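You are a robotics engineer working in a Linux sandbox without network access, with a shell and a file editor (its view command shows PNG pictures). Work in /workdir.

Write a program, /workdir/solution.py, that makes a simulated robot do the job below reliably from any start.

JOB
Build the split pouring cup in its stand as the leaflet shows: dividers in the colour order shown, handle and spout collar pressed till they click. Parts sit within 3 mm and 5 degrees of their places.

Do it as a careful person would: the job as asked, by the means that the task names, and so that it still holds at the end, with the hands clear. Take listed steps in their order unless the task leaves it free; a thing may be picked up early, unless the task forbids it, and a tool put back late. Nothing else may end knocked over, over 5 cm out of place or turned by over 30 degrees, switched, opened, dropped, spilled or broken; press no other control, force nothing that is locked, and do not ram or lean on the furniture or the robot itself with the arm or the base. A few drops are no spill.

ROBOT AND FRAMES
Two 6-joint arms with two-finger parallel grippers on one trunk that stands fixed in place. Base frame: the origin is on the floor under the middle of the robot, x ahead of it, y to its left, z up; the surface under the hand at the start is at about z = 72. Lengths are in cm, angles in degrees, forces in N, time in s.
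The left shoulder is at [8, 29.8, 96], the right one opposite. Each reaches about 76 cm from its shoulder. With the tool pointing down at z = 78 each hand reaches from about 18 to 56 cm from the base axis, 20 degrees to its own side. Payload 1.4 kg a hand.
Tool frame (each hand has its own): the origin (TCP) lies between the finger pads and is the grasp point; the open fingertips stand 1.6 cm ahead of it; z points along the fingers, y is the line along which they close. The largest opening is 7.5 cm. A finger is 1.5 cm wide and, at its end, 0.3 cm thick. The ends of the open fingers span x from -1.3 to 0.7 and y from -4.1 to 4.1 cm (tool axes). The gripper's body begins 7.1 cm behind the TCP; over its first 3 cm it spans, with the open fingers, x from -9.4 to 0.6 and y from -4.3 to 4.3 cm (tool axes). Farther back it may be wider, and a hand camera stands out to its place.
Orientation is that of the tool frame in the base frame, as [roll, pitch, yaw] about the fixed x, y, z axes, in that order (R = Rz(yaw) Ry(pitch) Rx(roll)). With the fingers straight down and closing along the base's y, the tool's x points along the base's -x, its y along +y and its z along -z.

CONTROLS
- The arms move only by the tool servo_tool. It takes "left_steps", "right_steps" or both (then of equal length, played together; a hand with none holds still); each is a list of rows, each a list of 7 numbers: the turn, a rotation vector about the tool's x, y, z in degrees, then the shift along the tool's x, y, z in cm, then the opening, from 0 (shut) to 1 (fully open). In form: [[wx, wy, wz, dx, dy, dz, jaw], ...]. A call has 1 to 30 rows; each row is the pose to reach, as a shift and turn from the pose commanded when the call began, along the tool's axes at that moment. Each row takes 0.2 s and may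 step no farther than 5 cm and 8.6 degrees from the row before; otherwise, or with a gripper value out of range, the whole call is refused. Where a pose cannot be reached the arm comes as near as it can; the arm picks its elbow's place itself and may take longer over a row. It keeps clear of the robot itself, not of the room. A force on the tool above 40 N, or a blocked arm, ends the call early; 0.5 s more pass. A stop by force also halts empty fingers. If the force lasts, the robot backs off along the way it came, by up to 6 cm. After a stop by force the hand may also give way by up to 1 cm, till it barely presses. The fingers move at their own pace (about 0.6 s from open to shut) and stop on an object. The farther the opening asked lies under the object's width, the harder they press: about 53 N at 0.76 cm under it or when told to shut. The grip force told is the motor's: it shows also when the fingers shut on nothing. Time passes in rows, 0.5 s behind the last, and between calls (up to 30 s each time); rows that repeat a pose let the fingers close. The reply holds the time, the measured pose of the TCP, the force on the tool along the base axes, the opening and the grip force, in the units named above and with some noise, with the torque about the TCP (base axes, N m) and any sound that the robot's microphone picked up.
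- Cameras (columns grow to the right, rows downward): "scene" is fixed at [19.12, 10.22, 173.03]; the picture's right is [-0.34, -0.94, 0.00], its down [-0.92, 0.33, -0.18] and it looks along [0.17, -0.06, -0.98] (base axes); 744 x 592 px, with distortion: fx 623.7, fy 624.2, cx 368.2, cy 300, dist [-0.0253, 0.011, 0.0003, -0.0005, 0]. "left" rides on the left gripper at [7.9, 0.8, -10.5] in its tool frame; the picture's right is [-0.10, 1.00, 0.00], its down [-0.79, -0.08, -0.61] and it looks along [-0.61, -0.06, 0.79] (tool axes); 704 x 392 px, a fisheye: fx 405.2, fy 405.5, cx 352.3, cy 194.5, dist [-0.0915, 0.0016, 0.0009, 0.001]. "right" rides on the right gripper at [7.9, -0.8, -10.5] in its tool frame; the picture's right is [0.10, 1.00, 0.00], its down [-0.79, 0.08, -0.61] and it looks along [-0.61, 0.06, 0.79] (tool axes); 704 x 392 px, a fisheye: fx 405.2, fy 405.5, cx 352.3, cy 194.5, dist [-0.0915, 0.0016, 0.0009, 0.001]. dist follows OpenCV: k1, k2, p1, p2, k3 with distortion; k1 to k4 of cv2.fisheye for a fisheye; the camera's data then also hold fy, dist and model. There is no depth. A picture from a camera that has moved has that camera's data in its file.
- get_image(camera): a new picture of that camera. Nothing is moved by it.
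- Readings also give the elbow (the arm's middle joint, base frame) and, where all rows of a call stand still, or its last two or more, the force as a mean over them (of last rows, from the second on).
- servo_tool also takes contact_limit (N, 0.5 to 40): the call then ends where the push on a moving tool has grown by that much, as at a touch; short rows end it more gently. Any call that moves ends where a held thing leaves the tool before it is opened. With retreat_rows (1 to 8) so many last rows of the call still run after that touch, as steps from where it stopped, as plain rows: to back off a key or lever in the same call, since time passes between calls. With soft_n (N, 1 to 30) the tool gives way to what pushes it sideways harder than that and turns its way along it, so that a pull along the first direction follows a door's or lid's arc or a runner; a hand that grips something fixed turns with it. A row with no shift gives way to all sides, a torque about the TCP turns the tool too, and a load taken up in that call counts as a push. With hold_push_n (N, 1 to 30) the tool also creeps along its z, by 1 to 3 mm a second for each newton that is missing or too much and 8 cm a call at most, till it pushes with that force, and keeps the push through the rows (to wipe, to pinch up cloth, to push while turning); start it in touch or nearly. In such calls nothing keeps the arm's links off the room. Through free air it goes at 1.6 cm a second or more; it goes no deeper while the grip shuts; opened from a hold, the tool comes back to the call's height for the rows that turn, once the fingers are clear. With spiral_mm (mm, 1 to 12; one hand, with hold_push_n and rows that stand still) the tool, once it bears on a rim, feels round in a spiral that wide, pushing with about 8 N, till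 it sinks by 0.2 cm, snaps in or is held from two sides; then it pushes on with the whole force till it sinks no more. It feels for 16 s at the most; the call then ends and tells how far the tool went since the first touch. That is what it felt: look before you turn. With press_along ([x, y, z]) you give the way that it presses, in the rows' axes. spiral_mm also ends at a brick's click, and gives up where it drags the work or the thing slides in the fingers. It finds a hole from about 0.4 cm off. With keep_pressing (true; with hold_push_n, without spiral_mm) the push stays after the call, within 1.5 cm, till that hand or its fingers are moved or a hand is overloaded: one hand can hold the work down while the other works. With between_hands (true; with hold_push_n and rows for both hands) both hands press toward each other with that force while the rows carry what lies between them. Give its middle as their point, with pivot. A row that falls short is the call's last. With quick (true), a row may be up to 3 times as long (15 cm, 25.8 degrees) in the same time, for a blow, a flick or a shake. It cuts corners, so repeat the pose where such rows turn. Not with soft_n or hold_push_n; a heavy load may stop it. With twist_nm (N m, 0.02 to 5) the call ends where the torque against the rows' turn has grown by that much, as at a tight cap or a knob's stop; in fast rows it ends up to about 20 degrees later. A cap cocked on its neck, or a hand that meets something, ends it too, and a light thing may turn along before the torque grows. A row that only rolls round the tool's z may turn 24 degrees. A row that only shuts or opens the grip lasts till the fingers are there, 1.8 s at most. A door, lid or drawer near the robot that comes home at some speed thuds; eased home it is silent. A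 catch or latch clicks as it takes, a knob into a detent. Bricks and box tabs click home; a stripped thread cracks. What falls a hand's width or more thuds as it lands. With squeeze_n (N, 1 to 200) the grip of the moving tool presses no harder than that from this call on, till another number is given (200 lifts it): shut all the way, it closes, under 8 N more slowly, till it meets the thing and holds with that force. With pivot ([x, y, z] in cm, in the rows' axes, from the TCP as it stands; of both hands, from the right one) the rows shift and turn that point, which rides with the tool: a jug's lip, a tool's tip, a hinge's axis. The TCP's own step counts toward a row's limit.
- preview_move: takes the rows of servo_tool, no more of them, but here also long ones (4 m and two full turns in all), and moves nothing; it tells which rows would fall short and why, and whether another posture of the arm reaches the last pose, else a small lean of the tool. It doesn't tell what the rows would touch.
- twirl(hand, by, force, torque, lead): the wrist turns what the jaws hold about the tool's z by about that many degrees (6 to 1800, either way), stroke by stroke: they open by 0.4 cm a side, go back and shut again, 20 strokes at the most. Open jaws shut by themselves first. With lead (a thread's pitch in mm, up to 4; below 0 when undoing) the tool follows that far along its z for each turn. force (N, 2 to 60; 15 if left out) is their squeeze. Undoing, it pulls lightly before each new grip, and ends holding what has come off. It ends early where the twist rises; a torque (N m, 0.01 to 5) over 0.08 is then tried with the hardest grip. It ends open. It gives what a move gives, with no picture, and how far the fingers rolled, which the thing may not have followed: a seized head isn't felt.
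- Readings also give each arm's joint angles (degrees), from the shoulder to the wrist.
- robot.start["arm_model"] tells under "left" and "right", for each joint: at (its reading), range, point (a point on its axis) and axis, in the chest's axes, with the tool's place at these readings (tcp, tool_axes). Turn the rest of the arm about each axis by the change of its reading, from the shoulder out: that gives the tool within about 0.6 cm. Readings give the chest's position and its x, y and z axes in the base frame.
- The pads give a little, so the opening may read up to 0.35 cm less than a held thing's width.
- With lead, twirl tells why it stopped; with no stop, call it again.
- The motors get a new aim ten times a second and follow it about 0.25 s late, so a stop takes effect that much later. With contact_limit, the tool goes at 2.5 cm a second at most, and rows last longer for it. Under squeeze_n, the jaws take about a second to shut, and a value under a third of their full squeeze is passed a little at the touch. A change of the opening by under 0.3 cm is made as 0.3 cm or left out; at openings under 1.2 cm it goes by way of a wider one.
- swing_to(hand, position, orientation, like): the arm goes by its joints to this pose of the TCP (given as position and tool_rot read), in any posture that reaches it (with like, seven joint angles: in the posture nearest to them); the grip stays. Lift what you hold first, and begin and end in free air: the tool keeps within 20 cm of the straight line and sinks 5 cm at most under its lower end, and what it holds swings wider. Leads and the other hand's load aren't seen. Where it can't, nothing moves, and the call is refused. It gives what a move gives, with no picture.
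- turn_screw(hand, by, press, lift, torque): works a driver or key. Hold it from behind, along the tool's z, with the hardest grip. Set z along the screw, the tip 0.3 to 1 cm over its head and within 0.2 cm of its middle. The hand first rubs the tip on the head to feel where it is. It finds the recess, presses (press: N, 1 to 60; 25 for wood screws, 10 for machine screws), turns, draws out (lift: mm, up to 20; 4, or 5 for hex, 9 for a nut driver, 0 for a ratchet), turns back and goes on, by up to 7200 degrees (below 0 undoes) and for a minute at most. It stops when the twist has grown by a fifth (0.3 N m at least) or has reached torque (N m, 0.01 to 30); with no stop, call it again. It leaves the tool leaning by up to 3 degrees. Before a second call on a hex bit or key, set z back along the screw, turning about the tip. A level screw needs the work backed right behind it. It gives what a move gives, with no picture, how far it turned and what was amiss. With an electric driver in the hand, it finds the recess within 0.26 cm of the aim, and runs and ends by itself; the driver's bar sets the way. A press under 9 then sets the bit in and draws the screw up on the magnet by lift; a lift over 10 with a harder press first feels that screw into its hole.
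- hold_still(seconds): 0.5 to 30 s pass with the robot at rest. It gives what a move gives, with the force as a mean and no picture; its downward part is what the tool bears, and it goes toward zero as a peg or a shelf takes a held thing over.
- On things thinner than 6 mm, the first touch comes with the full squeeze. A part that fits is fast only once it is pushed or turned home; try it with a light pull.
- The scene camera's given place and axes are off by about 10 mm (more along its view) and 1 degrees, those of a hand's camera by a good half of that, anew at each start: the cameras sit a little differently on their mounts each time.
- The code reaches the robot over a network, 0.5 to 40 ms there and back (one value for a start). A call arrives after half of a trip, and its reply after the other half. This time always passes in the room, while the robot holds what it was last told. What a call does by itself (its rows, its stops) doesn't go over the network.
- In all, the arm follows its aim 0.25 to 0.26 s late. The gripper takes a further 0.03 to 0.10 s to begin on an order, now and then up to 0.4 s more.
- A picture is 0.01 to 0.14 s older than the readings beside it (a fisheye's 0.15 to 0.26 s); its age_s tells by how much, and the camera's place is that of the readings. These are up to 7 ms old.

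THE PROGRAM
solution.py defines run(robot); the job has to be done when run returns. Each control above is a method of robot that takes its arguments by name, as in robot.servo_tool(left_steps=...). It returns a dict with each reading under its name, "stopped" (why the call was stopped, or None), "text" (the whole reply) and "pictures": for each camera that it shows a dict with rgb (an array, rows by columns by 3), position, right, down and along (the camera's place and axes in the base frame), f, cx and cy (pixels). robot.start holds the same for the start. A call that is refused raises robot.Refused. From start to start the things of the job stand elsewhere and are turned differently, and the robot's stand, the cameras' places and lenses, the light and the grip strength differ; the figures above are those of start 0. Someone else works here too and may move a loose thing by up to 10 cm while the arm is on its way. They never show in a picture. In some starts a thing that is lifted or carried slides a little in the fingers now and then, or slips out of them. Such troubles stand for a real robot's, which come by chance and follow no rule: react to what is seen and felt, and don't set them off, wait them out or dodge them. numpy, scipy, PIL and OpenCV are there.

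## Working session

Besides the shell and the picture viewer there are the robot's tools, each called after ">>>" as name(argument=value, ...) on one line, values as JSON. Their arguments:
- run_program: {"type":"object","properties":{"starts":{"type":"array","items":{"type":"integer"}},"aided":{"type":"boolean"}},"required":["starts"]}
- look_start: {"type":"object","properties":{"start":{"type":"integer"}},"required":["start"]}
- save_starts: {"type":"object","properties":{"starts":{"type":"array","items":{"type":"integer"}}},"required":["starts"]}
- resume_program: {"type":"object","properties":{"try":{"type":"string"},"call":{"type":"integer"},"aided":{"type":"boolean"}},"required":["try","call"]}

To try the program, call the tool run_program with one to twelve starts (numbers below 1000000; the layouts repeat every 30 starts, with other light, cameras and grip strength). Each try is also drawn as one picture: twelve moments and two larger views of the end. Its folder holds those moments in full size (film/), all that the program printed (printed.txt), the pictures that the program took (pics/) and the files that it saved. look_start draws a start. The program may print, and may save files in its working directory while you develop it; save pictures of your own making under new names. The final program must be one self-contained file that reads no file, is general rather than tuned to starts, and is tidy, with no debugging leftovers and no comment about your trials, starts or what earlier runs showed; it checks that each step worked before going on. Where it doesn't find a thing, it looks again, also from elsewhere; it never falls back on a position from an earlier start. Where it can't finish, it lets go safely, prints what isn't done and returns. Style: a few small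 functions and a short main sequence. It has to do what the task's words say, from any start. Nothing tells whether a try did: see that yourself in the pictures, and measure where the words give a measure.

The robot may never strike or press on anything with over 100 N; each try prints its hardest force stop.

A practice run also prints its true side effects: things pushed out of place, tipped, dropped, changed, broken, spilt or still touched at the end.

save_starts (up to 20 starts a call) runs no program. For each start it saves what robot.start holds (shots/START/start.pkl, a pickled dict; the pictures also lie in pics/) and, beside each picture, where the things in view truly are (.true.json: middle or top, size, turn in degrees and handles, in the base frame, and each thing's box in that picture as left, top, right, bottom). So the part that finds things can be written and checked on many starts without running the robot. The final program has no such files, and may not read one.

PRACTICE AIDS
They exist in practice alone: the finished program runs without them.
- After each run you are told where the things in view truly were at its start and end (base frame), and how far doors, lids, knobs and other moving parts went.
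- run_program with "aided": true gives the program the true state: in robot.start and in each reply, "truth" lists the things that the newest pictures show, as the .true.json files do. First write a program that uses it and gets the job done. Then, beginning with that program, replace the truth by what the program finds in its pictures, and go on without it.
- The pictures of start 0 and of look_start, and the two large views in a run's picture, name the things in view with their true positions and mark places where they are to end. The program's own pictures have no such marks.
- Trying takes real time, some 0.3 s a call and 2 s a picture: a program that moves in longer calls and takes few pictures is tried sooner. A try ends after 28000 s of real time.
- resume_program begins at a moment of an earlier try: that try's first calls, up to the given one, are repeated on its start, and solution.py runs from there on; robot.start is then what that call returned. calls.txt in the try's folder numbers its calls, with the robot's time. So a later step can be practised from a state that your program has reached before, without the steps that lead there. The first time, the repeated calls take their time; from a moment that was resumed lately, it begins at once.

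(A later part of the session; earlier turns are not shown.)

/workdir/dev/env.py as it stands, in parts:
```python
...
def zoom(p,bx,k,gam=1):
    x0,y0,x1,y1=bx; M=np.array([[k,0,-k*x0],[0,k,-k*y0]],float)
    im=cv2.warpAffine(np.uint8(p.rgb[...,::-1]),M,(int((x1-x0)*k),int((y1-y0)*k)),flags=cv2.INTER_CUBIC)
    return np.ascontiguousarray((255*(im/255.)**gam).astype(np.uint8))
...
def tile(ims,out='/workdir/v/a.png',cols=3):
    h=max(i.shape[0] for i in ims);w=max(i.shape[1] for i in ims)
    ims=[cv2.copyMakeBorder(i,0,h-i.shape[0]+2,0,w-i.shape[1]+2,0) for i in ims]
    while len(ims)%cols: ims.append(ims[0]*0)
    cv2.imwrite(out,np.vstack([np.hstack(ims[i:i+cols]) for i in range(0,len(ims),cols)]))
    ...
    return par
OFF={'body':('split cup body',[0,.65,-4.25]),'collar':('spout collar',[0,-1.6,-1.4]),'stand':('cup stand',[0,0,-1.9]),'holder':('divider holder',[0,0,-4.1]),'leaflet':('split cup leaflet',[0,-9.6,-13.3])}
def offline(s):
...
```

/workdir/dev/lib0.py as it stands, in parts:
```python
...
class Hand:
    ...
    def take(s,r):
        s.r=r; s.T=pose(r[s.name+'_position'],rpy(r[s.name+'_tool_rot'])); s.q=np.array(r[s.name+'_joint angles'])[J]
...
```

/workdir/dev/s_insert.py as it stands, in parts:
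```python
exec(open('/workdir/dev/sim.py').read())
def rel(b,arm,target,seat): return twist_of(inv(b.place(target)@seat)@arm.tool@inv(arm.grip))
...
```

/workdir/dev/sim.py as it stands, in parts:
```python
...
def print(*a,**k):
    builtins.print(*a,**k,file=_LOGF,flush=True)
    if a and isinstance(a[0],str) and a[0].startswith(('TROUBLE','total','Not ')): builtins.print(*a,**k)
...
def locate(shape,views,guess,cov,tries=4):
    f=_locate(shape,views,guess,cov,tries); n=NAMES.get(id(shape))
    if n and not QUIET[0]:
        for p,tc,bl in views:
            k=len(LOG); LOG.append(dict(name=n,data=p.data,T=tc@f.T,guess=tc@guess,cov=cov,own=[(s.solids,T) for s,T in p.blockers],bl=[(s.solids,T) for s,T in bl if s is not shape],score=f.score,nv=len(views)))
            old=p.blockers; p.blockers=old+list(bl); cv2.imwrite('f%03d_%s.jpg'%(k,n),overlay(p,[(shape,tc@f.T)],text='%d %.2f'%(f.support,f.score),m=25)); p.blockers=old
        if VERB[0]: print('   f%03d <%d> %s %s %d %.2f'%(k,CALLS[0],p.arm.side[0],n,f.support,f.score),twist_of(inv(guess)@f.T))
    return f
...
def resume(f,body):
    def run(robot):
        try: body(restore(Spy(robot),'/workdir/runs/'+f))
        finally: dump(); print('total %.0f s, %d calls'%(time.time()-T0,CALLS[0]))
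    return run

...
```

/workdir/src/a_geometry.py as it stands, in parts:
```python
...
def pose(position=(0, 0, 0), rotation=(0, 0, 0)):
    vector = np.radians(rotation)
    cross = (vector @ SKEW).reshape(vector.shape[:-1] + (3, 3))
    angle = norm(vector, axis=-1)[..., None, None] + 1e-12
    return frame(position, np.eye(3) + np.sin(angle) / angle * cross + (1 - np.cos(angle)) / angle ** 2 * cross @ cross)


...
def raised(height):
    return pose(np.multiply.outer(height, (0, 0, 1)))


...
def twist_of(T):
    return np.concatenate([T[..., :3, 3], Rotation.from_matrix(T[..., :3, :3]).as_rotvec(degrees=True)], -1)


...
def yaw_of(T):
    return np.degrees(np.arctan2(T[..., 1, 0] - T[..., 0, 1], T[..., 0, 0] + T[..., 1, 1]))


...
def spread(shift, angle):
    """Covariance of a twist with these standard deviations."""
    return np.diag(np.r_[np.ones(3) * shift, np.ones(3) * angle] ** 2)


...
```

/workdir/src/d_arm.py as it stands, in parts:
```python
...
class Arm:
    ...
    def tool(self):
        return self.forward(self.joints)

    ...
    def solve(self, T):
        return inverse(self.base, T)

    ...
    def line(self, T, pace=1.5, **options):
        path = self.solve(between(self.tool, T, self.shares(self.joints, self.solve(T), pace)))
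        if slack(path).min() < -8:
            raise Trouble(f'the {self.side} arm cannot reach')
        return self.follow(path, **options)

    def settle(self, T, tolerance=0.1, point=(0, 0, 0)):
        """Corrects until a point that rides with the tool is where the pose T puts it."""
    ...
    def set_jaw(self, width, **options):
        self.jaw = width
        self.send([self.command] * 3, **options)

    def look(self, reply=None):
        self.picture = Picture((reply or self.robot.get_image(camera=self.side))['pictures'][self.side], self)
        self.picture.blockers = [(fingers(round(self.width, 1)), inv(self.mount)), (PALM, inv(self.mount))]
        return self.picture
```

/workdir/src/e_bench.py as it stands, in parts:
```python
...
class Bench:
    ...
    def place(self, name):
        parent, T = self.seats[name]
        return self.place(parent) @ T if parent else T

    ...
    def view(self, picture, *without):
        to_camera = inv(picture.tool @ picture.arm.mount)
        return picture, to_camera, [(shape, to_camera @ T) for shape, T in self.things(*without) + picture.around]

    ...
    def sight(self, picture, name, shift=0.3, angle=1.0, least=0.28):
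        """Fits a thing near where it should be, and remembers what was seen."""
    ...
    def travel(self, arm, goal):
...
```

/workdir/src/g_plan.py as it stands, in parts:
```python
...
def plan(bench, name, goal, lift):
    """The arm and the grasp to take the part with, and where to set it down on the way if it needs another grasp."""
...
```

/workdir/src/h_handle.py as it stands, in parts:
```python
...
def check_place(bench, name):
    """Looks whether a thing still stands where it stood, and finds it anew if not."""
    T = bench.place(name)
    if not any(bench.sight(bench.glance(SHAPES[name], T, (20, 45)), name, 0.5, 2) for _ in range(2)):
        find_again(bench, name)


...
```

```bash
cd /workdir; cut -c1-190 runs/035_start118/log.txt; cut -c1-150 runs/035_start118/trace.txt
```

```text
TRUE blue [50.0, 3.3, 77.5] 1 -134.0 hold [45.7, -1.3, 76.1] 0 -133.0
154 l 38 1.37 [ -1.22 -13.08  16.61] TRUE blue [50.0, 3.3, 77.5] 1 -134.0 hold [45.7, -1.3, 76.1] 0 -133.0
   f000 <156> l holder 189 0.75 [ 0.24 -0.3   0.09  0.08 -0.55 -2.9 ]
plan blue left [ -0.    -0.53   9.67 -98.86  98.86  44.01] False
157 l 3 1.37 [ -0.77 -12.83  16.53] TRUE blue [50.0, 3.3, 77.5] 1 -134.0 hold [45.7, -1.3, 76.1] 0 -133.0
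160 l 38 1.37 [-6.34 -3.46 12.89] TRUE blue [50.0, 3.3, 77.5] 1 -134.0 hold [45.7, -1.3, 76.1] 0 -133.0
   f001 <162> l holder 101 0.79 [ 0.03  0.09 -0.1   0.28 -0.16 -0.06]
   f002 <162> l blue 29 0.41 [ 0.01  0.02  0.01 -0.14 -0.72 -0.77]
163 l 2 1.37 [-6.38 -3.32 12.85] TRUE blue [50.0, 3.3, 77.5] 1 -134.0 hold [45.7, -1.3, 76.1] 0 -133.0
165 l 2 1.37 [-6.47 -3.21 12.82] TRUE blue [50.0, 3.3, 77.5] 1 -134.0 hold [45.7, -1.3, 76.1] 0 -133.0
167 l 5 1.37 [-6.08 -0.44 10.34] TRUE blue [50.0, 3.3, 77.5] 1 -134.0 hold [45.7, -1.3, 76.1] 0 -133.0
169 l 2 1.37 [-6.29 -0.31 10.21] TRUE blue [50.0, 3.3, 77.5] 1 -134.0 hold [45.7, -1.3, 76.1] 0 -133.0
171 l 3 0.14 [-6.28 -0.21 10.28] TRUE blue [49.9, 2.9, 77.6] 1 -139.0 hold [44.9, -1.1, 76.1] 0 -140.0
173 l 6 0.14 [-6.3  -0.07 14.55] TRUE blue [50.0, 2.9, 81.8] 1 -139.0 hold [44.9, -1.1, 76.1] 0 -140.0
   f003 <175> l blue 31 0.42 [ 0.05  0.37 -0.08  1.5  -0.18  0.04]
176 r 3 0.0 [ 8.8   0.82 26.49] TRUE blue [50.0, 2.9, 81.8] 1 -139.0 hold [44.9, -1.1, 76.1] 0 -140.0
178 r 3 0.0 [ 8.81  0.82 26.48] TRUE blue [50.0, 2.9, 81.8] 1 -139.0 hold [44.9, -1.1, 76.1] 0 -140.0
total 287 s, 179 calls
153 l 30 t 311.5 [37.08  7.69 87.68] [-158.9  -38.3 -130.7] w 1.37 jaw 1.40 g 0.2 F [-1.7, -0.4, -0.9] 
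154 l 8 t 313.7 [37.16  8.05 89.15] [-176.9  -47.2 -107.4] w 1.37 jaw 1.40 g 0.1 F [-2.4, -0.5, 1.1] 
157 l 3 t 315.3 [37.17  8.05 89.16] [-176.9  -47.2 -107.4] w 1.37 jaw 1.40 g 0.2 F [-2.0, -0.5, 0.2] 
159 l 30 t 321.9 [44.8   5.89 84.07] [-158.1   37.9  157.8] w 1.37 jaw 1.40 g 0.2 F [3.8, -0.1, -0.6] 
160 l 8 t 324.1 [47.1   5.59 85.06] [-175.    46.8  137.8] w 1.37 jaw 1.40 g 0.1 F [0.9, -0.3, -0.1] 
163 l 2 t 325.7 [47.27  5.47 84.92] [-174.2   47.   137. ] w 1.37 jaw 1.40 g 0.2 F [-3.2, 1.1, 0.3] 
165 l 2 t 326.7 [47.41  5.47 84.89] [-174.3   46.8  137.1] w 1.37 jaw 1.40 g 0.1 F [-3.1, 1.2, 0.7] 
167 l 5 t 328.3 [49.19  3.32 82.39] [-174.6   46.8  137.2] w 1.37 jaw 1.40 g 0.1 F [-2.5, 1.5, 0.2] 
169 l 2 t 329.3 [49.43  3.39 82.26] [-174.4   46.8  137.1] w 1.37 jaw 1.40 g 0.1 F [-1.1, 0.5, 1.5] 
171 l 3 t 330.7 [49.49  3.32 82.34] [-174.1   46.9  137. ] w 0.14 jaw 0.00 g 58.3 F [-2.7, 1.1, 0.3] 
173 l 6 t 332.5 [49.61  3.24 86.62] [-174.1   46.8  136.9] w 0.14 jaw 0.00 g 58.0 F [0.2, -0.1, -1.6] 
176 r 3 t 334.4 [40.52 -7.5  99.06] [-159.   -13.6  -40.9] w 0.0 jaw 0.00 g 41.3 F [-0.4, -0.1, 1.0] 
178 r 3 t 335.6 [40.52 -7.5  99.05] [-159.   -13.6  -40.9] w 0.0 jaw 0.00 g 40.4 F [1.0, -0.2, 0.8] 
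```

```bash
cd /workdir && cat > solution.py <<'E'
exec(open('/workdir/dev/sim.py').read())
def tr(b):
    b.arms[0].robot.get_image(camera='scene'); c=TRUTH.get('blue divider',{}); h=TRUTH.get('divider holder',{})
    return 'TRUE blue %s %s %s hold %s %s %s'%(c.get('centre'),c.get('tilt'),c.get('yaw'),h.get('centre'),h.get('tilt'),h.get('yaw'))
def ax(a):
    y=a.tool[:3,1]; y=y*np.sign(-y[0]); return 'tool y heading %.1f tilt %.1f'%(np.degrees(np.arctan2(y[1],y[0])),np.degrees(np.arcsin(y[2])))
def go(b):
    name='blue'; VERB[0]=1
    check_place(b,'holder'); arm,grasp,stage=plan(b,name,b.place('body')@GROOVES[0],11.5)
    arm.set_jaw(1.4); b.travel(arm,arm.solve(b.place(name)@grasp.take@raised(-4)))
    aim(b,arm,name); print('believed holder',twist_of(b.place('holder')),tr(b),TRUTH['blue divider'])
    b.put(name,SLOTS[1],'holder')
    T=b.place(name)@grasp.take; arm.settle(T@raised(-4),.15); arm.line(T); arm.settle(T,.1)
    print(ax(arm),tr(b),twist_of(inv(b.place(name))@arm.tool@inv(grasp.T))); p=b.look(arm); b.sight(p,'holder'); print(ax(arm),twist_of(inv(b.place(name))@arm.tool@inv(grasp.T)))
    ims=[zoom(p,(250,150,450,330),3,.7)]
    for w in (1.0,.6,.3,0):
        arm.set_jaw(w); print(w,arm.width,ax(arm),tr(b)); ims.append(zoom(b.look(arm),(250,150,450,330),3,.7))
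    arm.line(raised(4.5)@arm.tool,free=False); print(ax(arm),tr(b)); ims.append(zoom(b.look(arm),(250,150,450,330),3,.7))
    tile(ims,'a.png')
run=resume('033_start118/ck_trouble151.pkl',go)
E
```

```text
(no output)
```

>>> resume_program(try="033_start118", call=151, aided=true)

```text
start 118: the program ran to its end; ended at 337 s after 29 calls; force stops 0; side effects: sc blue is still touched; picture: runs/036_start118/film.png
truly, at the start (base frame, cm): split cup body middle [68.5, 2.3, 76.2], turned 40.0 degrees; blue divider middle [49.9, 3.6, 77.5], turned -128.0 degrees; yellow divider middle [45.5, -2.0, 77.5], turned -128.0 degrees; purple divider middle [43.3, -4.8, 77.5], turned -128.0 degrees; teal divider middle [52.2, 6.5, 77.5], turned -128.0 degrees; red divider middle [47.7, 0.8, 77.5], turned -128.0 degrees; cup handle middle [40.4, -8.6, 78.1], turned -128.0 degrees; spout collar middle [64.5, 16.6, 73.4], turned 5.0 degrees; divider holder middle [46.1, -1.2, 76.1], turned -128.0 degrees; cup stand middle [56.2, -8.1, 74.1], turned -135.0 degrees; yellow painting t-shirt middle [25.7, -40.6, 72.2], its own corners (two of the hem, then the upper outer ends) [[30.3, -68.7, 72.2], [53.9, -45.2, 72.2], [35.5, -14.6, 72.3], [-0.2, -50.3, 72.3]], the middle of its top edge [11.4, -26.2, 72.2], 100% lying open; split cup leaflet middle [70.3, -20.1, 85.3], turned -135.0 degrees
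truly, at the end (base frame, cm): split cup body middle [55.8, -7.6, 77.4], turned -135.0 degrees; blue divider middle [49.9, 3.3, 82.0], turned -132.0 degrees; yellow divider middle [45.1, -1.9, 77.5], turned -133.0 degrees; purple divider middle [42.4, -4.7, 77.5], turned -133.0 degrees; teal divider middle [52.5, 6.0, 77.5], turned -134.0 degrees; red divider middle [47.5, 0.7, 77.5], turned -133.0 degrees; cup handle middle [39.3, -8.2, 78.1], turned -133.0 degrees; spout collar middle [64.5, 16.6, 73.4], turned 5.0 degrees; divider holder middle [45.6, -1.3, 76.1], turned -133.0 degrees; cup stand middle [56.2, -8.1, 74.1], turned -135.0 degrees; split cup leaflet middle [70.3, -20.1, 85.3], turned -135.0 degrees; yellow painting t-shirt middle [25.7, -40.6, 72.2], its own corners (two of the hem, then the upper outer ends) [[30.3, -68.7, 72.2], [53.9, -45.2, 72.2], [35.5, -14.6, 72.3], [-0.2, -50.3, 72.3]], the middle of its top edge [11.4, -26.2, 72.2], 100% lying open
total 44 s, 180 calls
```

```bash
cd /workdir && cut -c1-400 runs/036_start118/log.txt
```

```text
   f000 <154> l holder 180 0.72 [ 0.24 -0.31  0.1   0.02 -0.37 -2.87]
   f001 <158> l holder 99 0.78 [ 0.01  0.09 -0.09  0.23 -0.11 -0.08]
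   f002 <158> l blue 34 0.46 [ 0.02  0.   -0.01  0.39 -0.91 -0.88]
believed holder [  45.59   -1.22   72.02   -0.     -0.   -132.79] TRUE blue [50.0, 3.3, 77.5] 1 -134.0 hold [45.7, -1.3, 76.1] 0 -133.0 {'name': 'blue divider', 'centre': [50.0, 3.3, 77.5], 'size': [0.3, 4.7, 9.9], 'yaw': -134.0, 'tilt': 1, 'foot_top_z': [72.6, 82.5]}
tool y heading -133.0 tilt -0.3 TRUE blue [50.0, 3.3, 77.5] 1 -134.0 hold [45.7, -1.3, 76.1] 0 -133.0 [-0.01  0.07 -0.05  0.11  0.28 -0.2 ]
   f003 <165> l holder 96 0.76 [ 0.01  0.03  0.01  0.33 -0.23 -0.02]
tool y heading -133.0 tilt -0.3 [ 0.    0.06 -0.05  0.08  0.31 -0.18]
1.0 0.94 tool y heading -133.0 tilt -0.3 TRUE blue [50.0, 3.3, 77.5] 1 -134.0 hold [45.7, -1.3, 76.1] 0 -133.0
0.6 0.65 tool y heading -133.0 tilt -0.3 TRUE blue [50.0, 3.3, 77.5] 1 -134.0 hold [45.7, -1.3, 76.1] 0 -133.0
0.3 0.36 tool y heading -133.0 tilt -0.4 TRUE blue [50.0, 3.2, 77.5] 3 -133.0 hold [45.7, -1.3, 76.1] 0 -133.0
0 0.14 tool y heading -132.8 tilt -0.7 TRUE blue [50.0, 3.3, 77.6] 1 -132.0 hold [45.6, -1.3, 76.1] 0 -133.0
tool y heading -132.8 tilt -0.7 TRUE blue [49.9, 3.3, 82.0] 1 -132.0 hold [45.6, -1.3, 76.1] 0 -133.0
total 44 s, 180 calls
```

View /workdir/runs/036_start118/a.png

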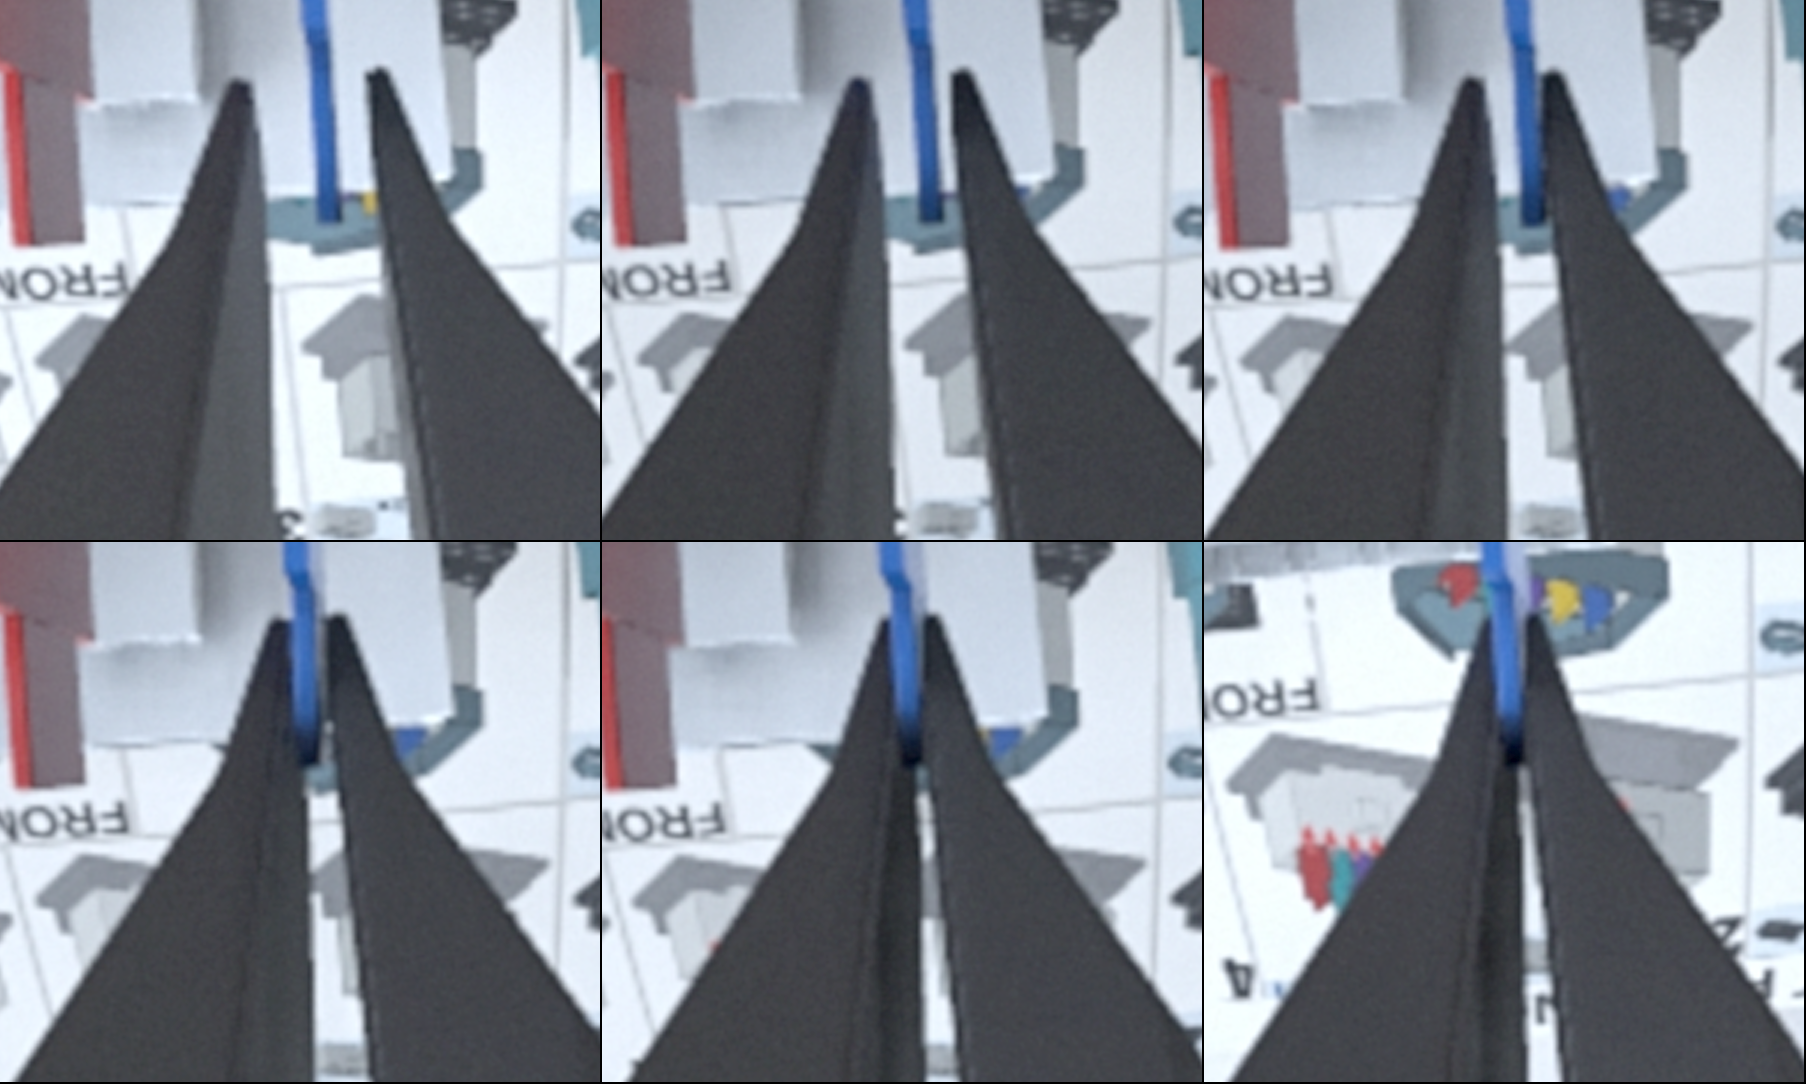

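```bash
cd /workdir && cat > solution.py <<'E'
exec(open('/workdir/dev/sim.py').read())
def tr(b):
    b.arms[0].robot.get_image(camera='scene'); c=TRUTH.get('blue divider',{}); h=TRUTH.get('divider holder',{})
    return 'blue %s %s hold %s %s'%(c.get('tilt'),c.get('yaw'),h.get('centre'),h.get('yaw'))
def go(b):
    name='blue'; VERB[0]=0
    check_place(b,'holder'); arm,grasp,stage=plan(b,name,b.place('body')@GROOVES[0],11.5)
    arm.set_jaw(1.4); b.travel(arm,arm.solve(b.place(name)@grasp.take@raised(-4)))
    for dx,eps,yaw,steps in ((0,0,0,(0,)),(0,1,0,(0,)),(0,-1,0,(0,)),(0,-1,0,(.45,0)),(-.25,0,0,(0,)),(.25,0,0,(0,)),(-.25,0,0,(.45,0)),(0,0,-1.5,(0,)),(0,0,-1.5,(.45,0))):
        b.sight(b.look(arm),'holder',.5,4)
        T=b.place(name)@pose((dx,0,9),(0,eps,yaw))@raised(-9)@grasp.take; arm.settle(T@raised(-4),.15); arm.line(T); arm.settle(T,.1)
        a=tr(b); e=twist_of(raised(-9)@inv(b.place(name))@arm.tool@inv(grasp.T)@raised(9))
        for w in steps: arm.set_jaw(w)
        print(e,steps,a,'->',tr(b)); arm.set_jaw(1.4); arm.line(T@raised(-4),free=False)
run=resume('033_start118/ck_trouble151.pkl',go)
E
```

```text
(no output)
```

>>> resume_program(try="033_start118", call=151, aided=true)

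```text
start 118: the program crashed; ended at 379 s after 63 calls; force stops 0; side effects: sc blue is still touched; picture: runs/037_start118/film.png
truly, at the start (base frame, cm): split cup body middle [68.5, 2.3, 76.2], turned 40.0 degrees; blue divider middle [49.9, 3.6, 77.5], turned -128.0 degrees; yellow divider middle [45.5, -2.0, 77.5], turned -128.0 degrees; purple divider middle [43.3, -4.8, 77.5], turned -128.0 degrees; teal divider middle [52.2, 6.5, 77.5], turned -128.0 degrees; red divider middle [47.7, 0.8, 77.5], turned -128.0 degrees; cup handle middle [40.4, -8.6, 78.1], turned -128.0 degrees; spout collar middle [64.5, 16.6, 73.4], turned 5.0 degrees; divider holder middle [46.1, -1.2, 76.1], turned -128.0 degrees; cup stand middle [56.2, -8.1, 74.1], turned -135.0 degrees; yellow painting t-shirt middle [25.7, -40.6, 72.2], its own corners (two of the hem, then the upper outer ends) [[30.3, -68.7, 72.2], [53.9, -45.2, 72.2], [35.5, -14.6, 72.3], [-0.2, -50.3, 72.3]], the middle of its top edge [11.4, -26.2, 72.2], 100% lying open; split cup leaflet middle [70.3, -20.1, 85.3], turned -135.0 degrees
truly, at the end (base frame, cm): split cup body middle [55.8, -7.6, 77.4], turned -135.0 degrees; blue divider middle [50.6, 1.0, 78.3], turned -147.0 degrees; yellow divider middle [44.1, -2.7, 78.1], turned -147.0 degrees; purple divider middle [41.4, -4.3, 78.2], turned -145.0 degrees; teal divider middle [53.2, 3.5, 78.1], turned -146.0 degrees; red divider middle [47.1, -0.7, 78.1], turned -147.0 degrees; cup handle middle [37.3, -7.4, 78.7], turned -146.0 degrees; spout collar middle [64.5, 16.6, 73.4], turned 5.0 degrees; divider holder middle [44.9, -1.8, 76.7], turned -146.0 degrees; cup stand middle [56.2, -8.1, 74.1], turned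 -135.0 degrees; split cup leaflet middle [70.3, -20.1, 85.3], turned -135.0 degrees; yellow painting t-shirt middle [25.7, -40.6, 72.2], its own corners (two of the hem, then the upper outer ends) [[30.3, -68.7, 72.2], [53.9, -45.2, 72.2], [35.5, -14.6, 72.3], [-0.2, -50.3, 72.3]], the middle of its top edge [11.4, -26.2, 72.2], 100% lying open
total 106 s, 214 calls
Traceback (most recent call last):
  File "<string>", line 68, in run
  File "solution.py", line 11, in go
    T=b.place(name)@pose((dx,0,9),(0,eps,yaw))@raised(-9)@grasp.take; arm.settle(T@raised(-4),.15); arm.line(T); arm.settle(T,.1)
                                                                                                                 ~~~~~~~~~~^^^^^^
  File "/workdir/src/d_arm.py", line 162, in settle
    self.line(T)
    ~~~~~~~~~^^^
  File "/workdir/src/d_arm.py", line 157, in line
    return self.follow(path, **options)
           ~~~~~~~~~~~^^^^^^^^^^^^^^^^^
  File "/workdir/src/d_arm.py", line 137, in follow
    raise Trouble(f'the {self.side} arm was held up')
<run_path>.Trouble: the left arm was held up
```

```bash
cd /workdir && cut -c1-400 runs/037_start118/log.txt
```

```text
[-0.07  0.04 -0.05  0.03  0.18 -0.1 ] (0,) blue 1 -134.0 hold [45.7, -1.3, 76.1] -133.0 -> blue 1 -137.0 hold [45.3, -1.2, 76.1] -136.0
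[-0.    0.05  0.04  0.06  1.11  0.04] (0,) blue 5 -136.0 hold [45.3, -1.2, 76.1] -136.0 -> blue 2 -140.0 hold [45.1, -1.0, 76.1] -139.0
[ 0.07 -0.01 -0.04 -0.14 -1.25 -0.05] (0,) blue 5 -139.0 hold [45.1, -1.0, 76.1] -139.0 -> blue 1 -143.0 hold [44.6, -1.1, 76.1] -144.0
[-0.07  0.03 -0.04  0.08 -0.91 -0.01] (0.45, 0) blue 0 -143.0 hold [44.6, -1.1, 76.1] -144.0 -> blue 1 -147.0 hold [44.3, -1.0, 76.1] -146.0
total 106 s, 214 calls
```

```bash
cd /workdir && cat > solution.py <<'E'
exec(open('/workdir/dev/sim.py').read())
def tr(b):
    b.arms[0].robot.get_image(camera='scene'); c=TRUTH.get('blue divider',{}); h=TRUTH.get('divider holder',{})
    return 'blue %s %s hold %s'%(c.get('tilt'),c.get('yaw'),h.get('yaw'))
def go(b):
    name='blue'; VERB[0]=0; ims=[]
    check_place(b,'holder'); arm,grasp,stage=plan(b,name,b.place('body')@GROOVES[0],11.5)
    arm.set_jaw(1.4); b.travel(arm,arm.solve(b.place(name)@grasp.take@raised(-4)))
    for steps,sq in (((.3,0),200),((.3,0),200),((.6,.3,0),200),((.6,.3,0),200),((0,),7),((0,),7),((0,),25),((0,),25),((0,),200)):
        b.sight(b.look(arm),'holder',.5,4); b.sight(b.look(arm),'holder',.5,2)
        T=b.place(name)@grasp.take; arm.settle(T@raised(-4),.15); arm.line(T); arm.settle(T,.1)
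        a=tr(b); e=twist_of(raised(-9)@inv(b.place(name))@arm.tool@inv(grasp.T)@raised(9))
        for w in steps: arm.set_jaw(w,squeeze_n=sq); a+=' | %.2f '%arm.width+tr(b)
        if sq<200: arm.set_jaw(0,squeeze_n=200); a+=' | %.2f '%arm.width+tr(b)
        ims.append(zoom(b.look(arm),(300,60,420,260),2.5,.7))
        print(e,'%.1f'%yaw_of(b.place('holder')),steps,sq,a); arm.set_jaw(1.4); arm.line(T@raised(-4),free=False)
        tile(ims,'a.png',5)
run=resume('033_start118/ck_trouble151.pkl',go)
E
```

```text
(no output)
```

>>> resume_program(try="033_start118", call=151, aided=true)

```text
start 118: the program crashed; ended at 358 s after 42 calls; force stops 0; side effects: sc blue is still touched; picture: runs/038_start118/film.png
truly, at the start (base frame, cm): split cup body middle [68.5, 2.3, 76.2], turned 40.0 degrees; blue divider middle [49.9, 3.6, 77.5], turned -128.0 degrees; yellow divider middle [45.5, -2.0, 77.5], turned -128.0 degrees; purple divider middle [43.3, -4.8, 77.5], turned -128.0 degrees; teal divider middle [52.2, 6.5, 77.5], turned -128.0 degrees; red divider middle [47.7, 0.8, 77.5], turned -128.0 degrees; cup handle middle [40.4, -8.6, 78.1], turned -128.0 degrees; spout collar middle [64.5, 16.6, 73.4], turned 5.0 degrees; divider holder middle [46.1, -1.2, 76.1], turned -128.0 degrees; cup stand middle [56.2, -8.1, 74.1], turned -135.0 degrees; yellow painting t-shirt middle [25.7, -40.6, 72.2], its own corners (two of the hem, then the upper outer ends) [[30.3, -68.7, 72.2], [53.9, -45.2, 72.2], [35.5, -14.6, 72.3], [-0.2, -50.3, 72.3]], the middle of its top edge [11.4, -26.2, 72.2], 100% lying open; split cup leaflet middle [70.3, -20.1, 85.3], turned -135.0 degrees
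truly, at the end (base frame, cm): split cup body middle [55.8, -7.6, 77.4], turned -135.0 degrees; blue divider middle [50.9, 1.7, 78.2], turned -143.0 degrees; yellow divider middle [44.9, -2.1, 78.1], turned -143.0 degrees; purple divider middle [41.9, -4.6, 78.1], turned -143.0 degrees; teal divider middle [53.8, 4.6, 78.1], turned -142.0 degrees; red divider middle [48.1, 0.2, 78.1], turned -141.0 degrees; cup handle middle [38.3, -7.5, 78.6], turned -142.0 degrees; spout collar middle [64.5, 16.6, 73.4], turned 5.0 degrees; divider holder middle [45.5, -1.5, 76.7], turned -142.0 degrees; cup stand middle [56.2, -8.1, 74.1], turned -135.0 degrees; split cup leaflet middle [70.3, -20.1, 85.3], turned -135.0 degrees; yellow painting t-shirt middle [25.7, -40.6, 72.2], its own corners (two of the hem, then the upper outer ends) [[30.3, -68.7, 72.2], [53.9, -45.2, 72.2], [35.5, -14.6, 72.3], [-0.2, -50.3, 72.3]], the middle of its top edge [11.4, -26.2, 72.2], 100% lying open
total 57 s, 193 calls
Traceback (most recent call last):
  File "<string>", line 68, in run
  File "solution.py", line 11, in go
    T=b.place(name)@grasp.take; arm.settle(T@raised(-4),.15); arm.line(T); arm.settle(T,.1)
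                                                                           ~~~~~~~~~~^^^^^^
  File "/workdir/src/d_arm.py", line 162, in settle
    self.line(T)
    ~~~~~~~~~^^^
  File "/workdir/src/d_arm.py", line 157, in line
    return self.follow(path, **options)
           ~~~~~~~~~~~^^^^^^^^^^^^^^^^^
  File "/workdir/src/d_arm.py", line 137, in follow
    raise Trouble(f'the {self.side} arm was held up')
<run_path>.Trouble: the left arm was held up
```

```bash
cd /workdir && cut -c1-400 runs/038_start118/log.txt
```

```text
[ 0.06 -0.01 -0.08  0.13 -0.01 -0.05] -132.8 (0.3, 0) 200 blue 1 -134.0 hold -133.0 | 0.25 blue 1 -137.0 hold -138.0 | 0.18 blue 2 -137.0 hold -138.0
[-0.06 -0.04  0.03 -0.06  0.13 -0.15] -137.1 (0.3, 0) 200 blue 2 -137.0 hold -138.0 | 0.36 blue 1 -139.0 hold -138.0 | 0.14 blue 1 -142.0 hold -142.0
total 57 s, 193 calls
```

```bash
cd /workdir && cut -c1-230 runs/030_start52/log.txt 2>/dev/null | head -40; cut -c1-230 runs/030_start52/printed.txt | head -40
```

```text
   f000 <245> l purple 28 0.37 [ 0.17  0.27 -0.06  1.14 -0.29 -2.97]
   f001 <247> r body 197 0.70 [-0.08 -0.33  0.02  0.01 -0.09 -0.13]
   f002 <247> r purple 55 0.42 [ 0.42 -0.89 -0.81 -2.39  0.52  1.82]
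   f003 <249> r body 155 0.62 [ 0.07  0.37  0.22  0.    0.08 -0.34]
   f004 <249> r purple 66 0.49 [ 0.57 -0.97 -0.69 -2.34  0.03  0.88]
   f005 <260> r body 165 0.64 [ 0.48 -0.55 -0.5  -0.14 -0.15 -0.47]
   f006 <260> r purple 68 0.52 [-0.04 -0.05  0.07 -0.11 -0.02  0.23]
total 410 s, 290 calls
[-0.1   0.    8.44  0.11  0.14  0.09] TRUE div [-0.    0.14 12.9 ] 1 -132.0 body [ 0.07 -0.64  3.3 ] 0 hold [41.1, 1.9, 76.1]
7.68 [-0.07 -0.02  7.69  0.1  -0.07  0.18] TRUE div [-0.    0.14 12.1 ] 1 -131.0 body [ 0.07 -0.64  3.3 ] 0 hold [41.1, 1.9, 76.1] 5.0
6.88 [-0.1   0.03  7.12  0.11  0.07 -0.18] TRUE div [ 0.07  0.07 11.6 ] 1 -132.0 body [ 0.   -0.57  3.3 ] 0 hold [41.1, 1.9, 76.1] 3.8
6 [-0.11  0.09  6.95  0.72  0.24 -0.16] TRUE div [ 0.07  0.07 11.5 ] 1 -132.0 body [ 0.   -0.57  3.4 ] 0 hold [41.1, 1.9, 76.1] 3.7
5 [-0.1   0.36  6.83  1.35  0.59 -0.82] TRUE div [ 0.07  0.35 11.4 ] 1 -133.0 body [ 0.   -0.42  3.5 ] 3 hold [41.1, 1.9, 76.1] 3.7
total 410 s, 290 calls
```

View /workdir/runs/038_start118/a.png

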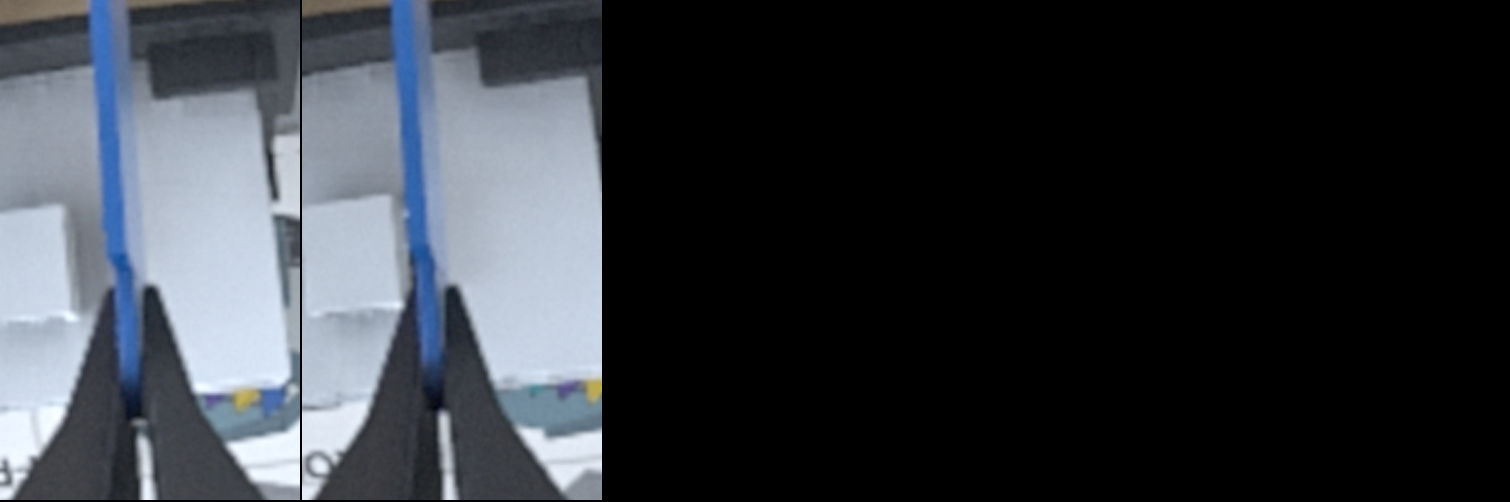

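```bash
cd /workdir && cat > solution.py <<'E'
exec(open('/workdir/dev/sim.py').read())
def tr(b):
    b.arms[0].robot.get_image(camera='scene'); c=TRUTH.get('blue divider',{}); h=TRUTH.get('divider holder',{})
    return 'blue %s %s %s hold %s'%(c.get('centre'),c.get('tilt'),c.get('yaw'),h.get('yaw'))
def go(b):
    name='blue'; VERB[0]=0; ims=[]; ref=[]
    check_place(b,'holder'); arm,grasp,stage=plan(b,name,b.place('body')@GROOVES[0],11.5)
    arm.set_jaw(1.4); b.travel(arm,arm.solve(b.place(name)@grasp.take@raised(-4)))
    def cam(tag):
        p=b.look(arm); ims.append(zoom(p,(150,0,550,300),1.5,.7))
        f=locate(SHAPES['body'],[b.view(p,'body')],b.place('body'),spread(.6,3))
        seen=b.place('body')@inv(f.T)@arm.tool
        if not ref: ref.extend([seen,arm.tool,b.place(name)@raised(9)])
        R=ref[2]
        print(tag,'%.2f'%arm.width,'seen',twist_of(inv(R)@seen@inv(ref[0])@R),'read',twist_of(inv(R)@arm.tool@inv(ref[1])@R),'%.2f'%f.score,tr(b))
    b.sight(b.look(arm),'holder',.5,4); b.sight(b.look(arm),'holder',.5,2)
    T=b.place(name)@grasp.take; arm.settle(T@raised(-4),.15); arm.line(T); arm.settle(T,.1)
    cam('open'); cam('open')
    for w in (0,1.4,0,1.4): arm.set_jaw(w); cam(w)
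    tile(ims,'a.png',3)
run=resume('033_start118/ck_trouble151.pkl',go)
E
```

```text
(no output)
```

>>> resume_program(try="033_start118", call=151, aided=true)

```text
start 118: the program ran to its end; ended at 337 s after 28 calls; force stops 0; side effects: none; picture: runs/039_start118/film.png
truly, at the start (base frame, cm): split cup body middle [68.5, 2.3, 76.2], turned 40.0 degrees; blue divider middle [49.9, 3.6, 77.5], turned -128.0 degrees; yellow divider middle [45.5, -2.0, 77.5], turned -128.0 degrees; purple divider middle [43.3, -4.8, 77.5], turned -128.0 degrees; teal divider middle [52.2, 6.5, 77.5], turned -128.0 degrees; red divider middle [47.7, 0.8, 77.5], turned -128.0 degrees; cup handle middle [40.4, -8.6, 78.1], turned -128.0 degrees; spout collar middle [64.5, 16.6, 73.4], turned 5.0 degrees; divider holder middle [46.1, -1.2, 76.1], turned -128.0 degrees; cup stand middle [56.2, -8.1, 74.1], turned -135.0 degrees; yellow painting t-shirt middle [25.7, -40.6, 72.2], its own corners (two of the hem, then the upper outer ends) [[30.3, -68.7, 72.2], [53.9, -45.2, 72.2], [35.5, -14.6, 72.3], [-0.2, -50.3, 72.3]], the middle of its top edge [11.4, -26.2, 72.2], 100% lying open; split cup leaflet middle [70.3, -20.1, 85.3], turned -135.0 degrees
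truly, at the end (base frame, cm): split cup body middle [55.8, -7.6, 77.4], turned -135.0 degrees; blue divider middle [49.8, 3.0, 77.5], turned -137.0 degrees; yellow divider middle [44.6, -1.8, 77.5], turned -137.0 degrees; purple divider middle [41.8, -4.3, 77.5], turned -137.0 degrees; teal divider middle [52.7, 5.8, 77.5], turned -137.0 degrees; red divider middle [47.5, 0.9, 77.5], turned -137.0 degrees; cup handle middle [38.5, -7.5, 78.1], turned -137.0 degrees; spout collar middle [64.5, 16.6, 73.4], turned 5.0 degrees; divider holder middle [45.3, -1.1, 76.1], turned -137.0 degrees; cup stand middle [56.2, -8.1, 74.1], turned -135.0 degrees; split cup leaflet middle [70.3, -20.1, 85.3], turned -135.0 degrees; yellow painting t-shirt middle [25.7, -40.6, 72.2], its own corners (two of the hem, then the upper outer ends) [[30.3, -68.7, 72.2], [53.9, -45.2, 72.2], [35.5, -14.6, 72.3], [-0.2, -50.3, 72.3]], the middle of its top edge [11.4, -26.2, 72.2], 100% lying open
total 37 s, 179 calls
```

```bash
cd /workdir && cut -c1-400 runs/039_start118/log.txt
```

```text
open 1.37 seen [-0. -0.  0. -0.  0.  0.] read [-0. -0.  0. -0. -0.  0.] 0.56 blue [50.0, 3.3, 77.5] 1 -134.0 hold -133.0
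open 1.37 seen [ 0.01 -0.02  0.   -0.03 -0.05  0.08] read [-0. -0.  0. -0. -0.  0.] 0.56 blue [50.0, 3.3, 77.5] 1 -134.0 hold -133.0
0 0.14 seen [-0.05  0.02  0.   -0.    0.12  0.33] read [-0.03  0.03  0.    0.08  0.21  0.23] 0.64 blue [50.0, 3.2, 77.6] 1 -137.0 hold -137.0
1.4 1.37 seen [-0.26  0.72 -0.44  1.29 -0.47 -2.14] read [ 0.03 -0.07 -0.06 -0.2   0.05  0.17] 0.51 blue [49.8, 3.0, 77.5] 5 -137.0 hold -137.0
0 0.14 seen [-0.01 -0.1  -0.08 -0.11  0.2   0.54] read [ 0.   -0.07 -0.06 -0.21  0.12  0.25] 0.60 blue [50.0, 3.1, 77.5] 1 -137.0 hold -137.0
1.4 1.37 seen [-0.28  0.71 -0.41  0.99 -0.36 -2.15] read [ 0.02 -0.1  -0.11 -0.11  0.12  0.25] 0.53 blue [49.8, 3.0, 77.5] 5 -137.0 hold -137.0
total 37 s, 179 calls
```

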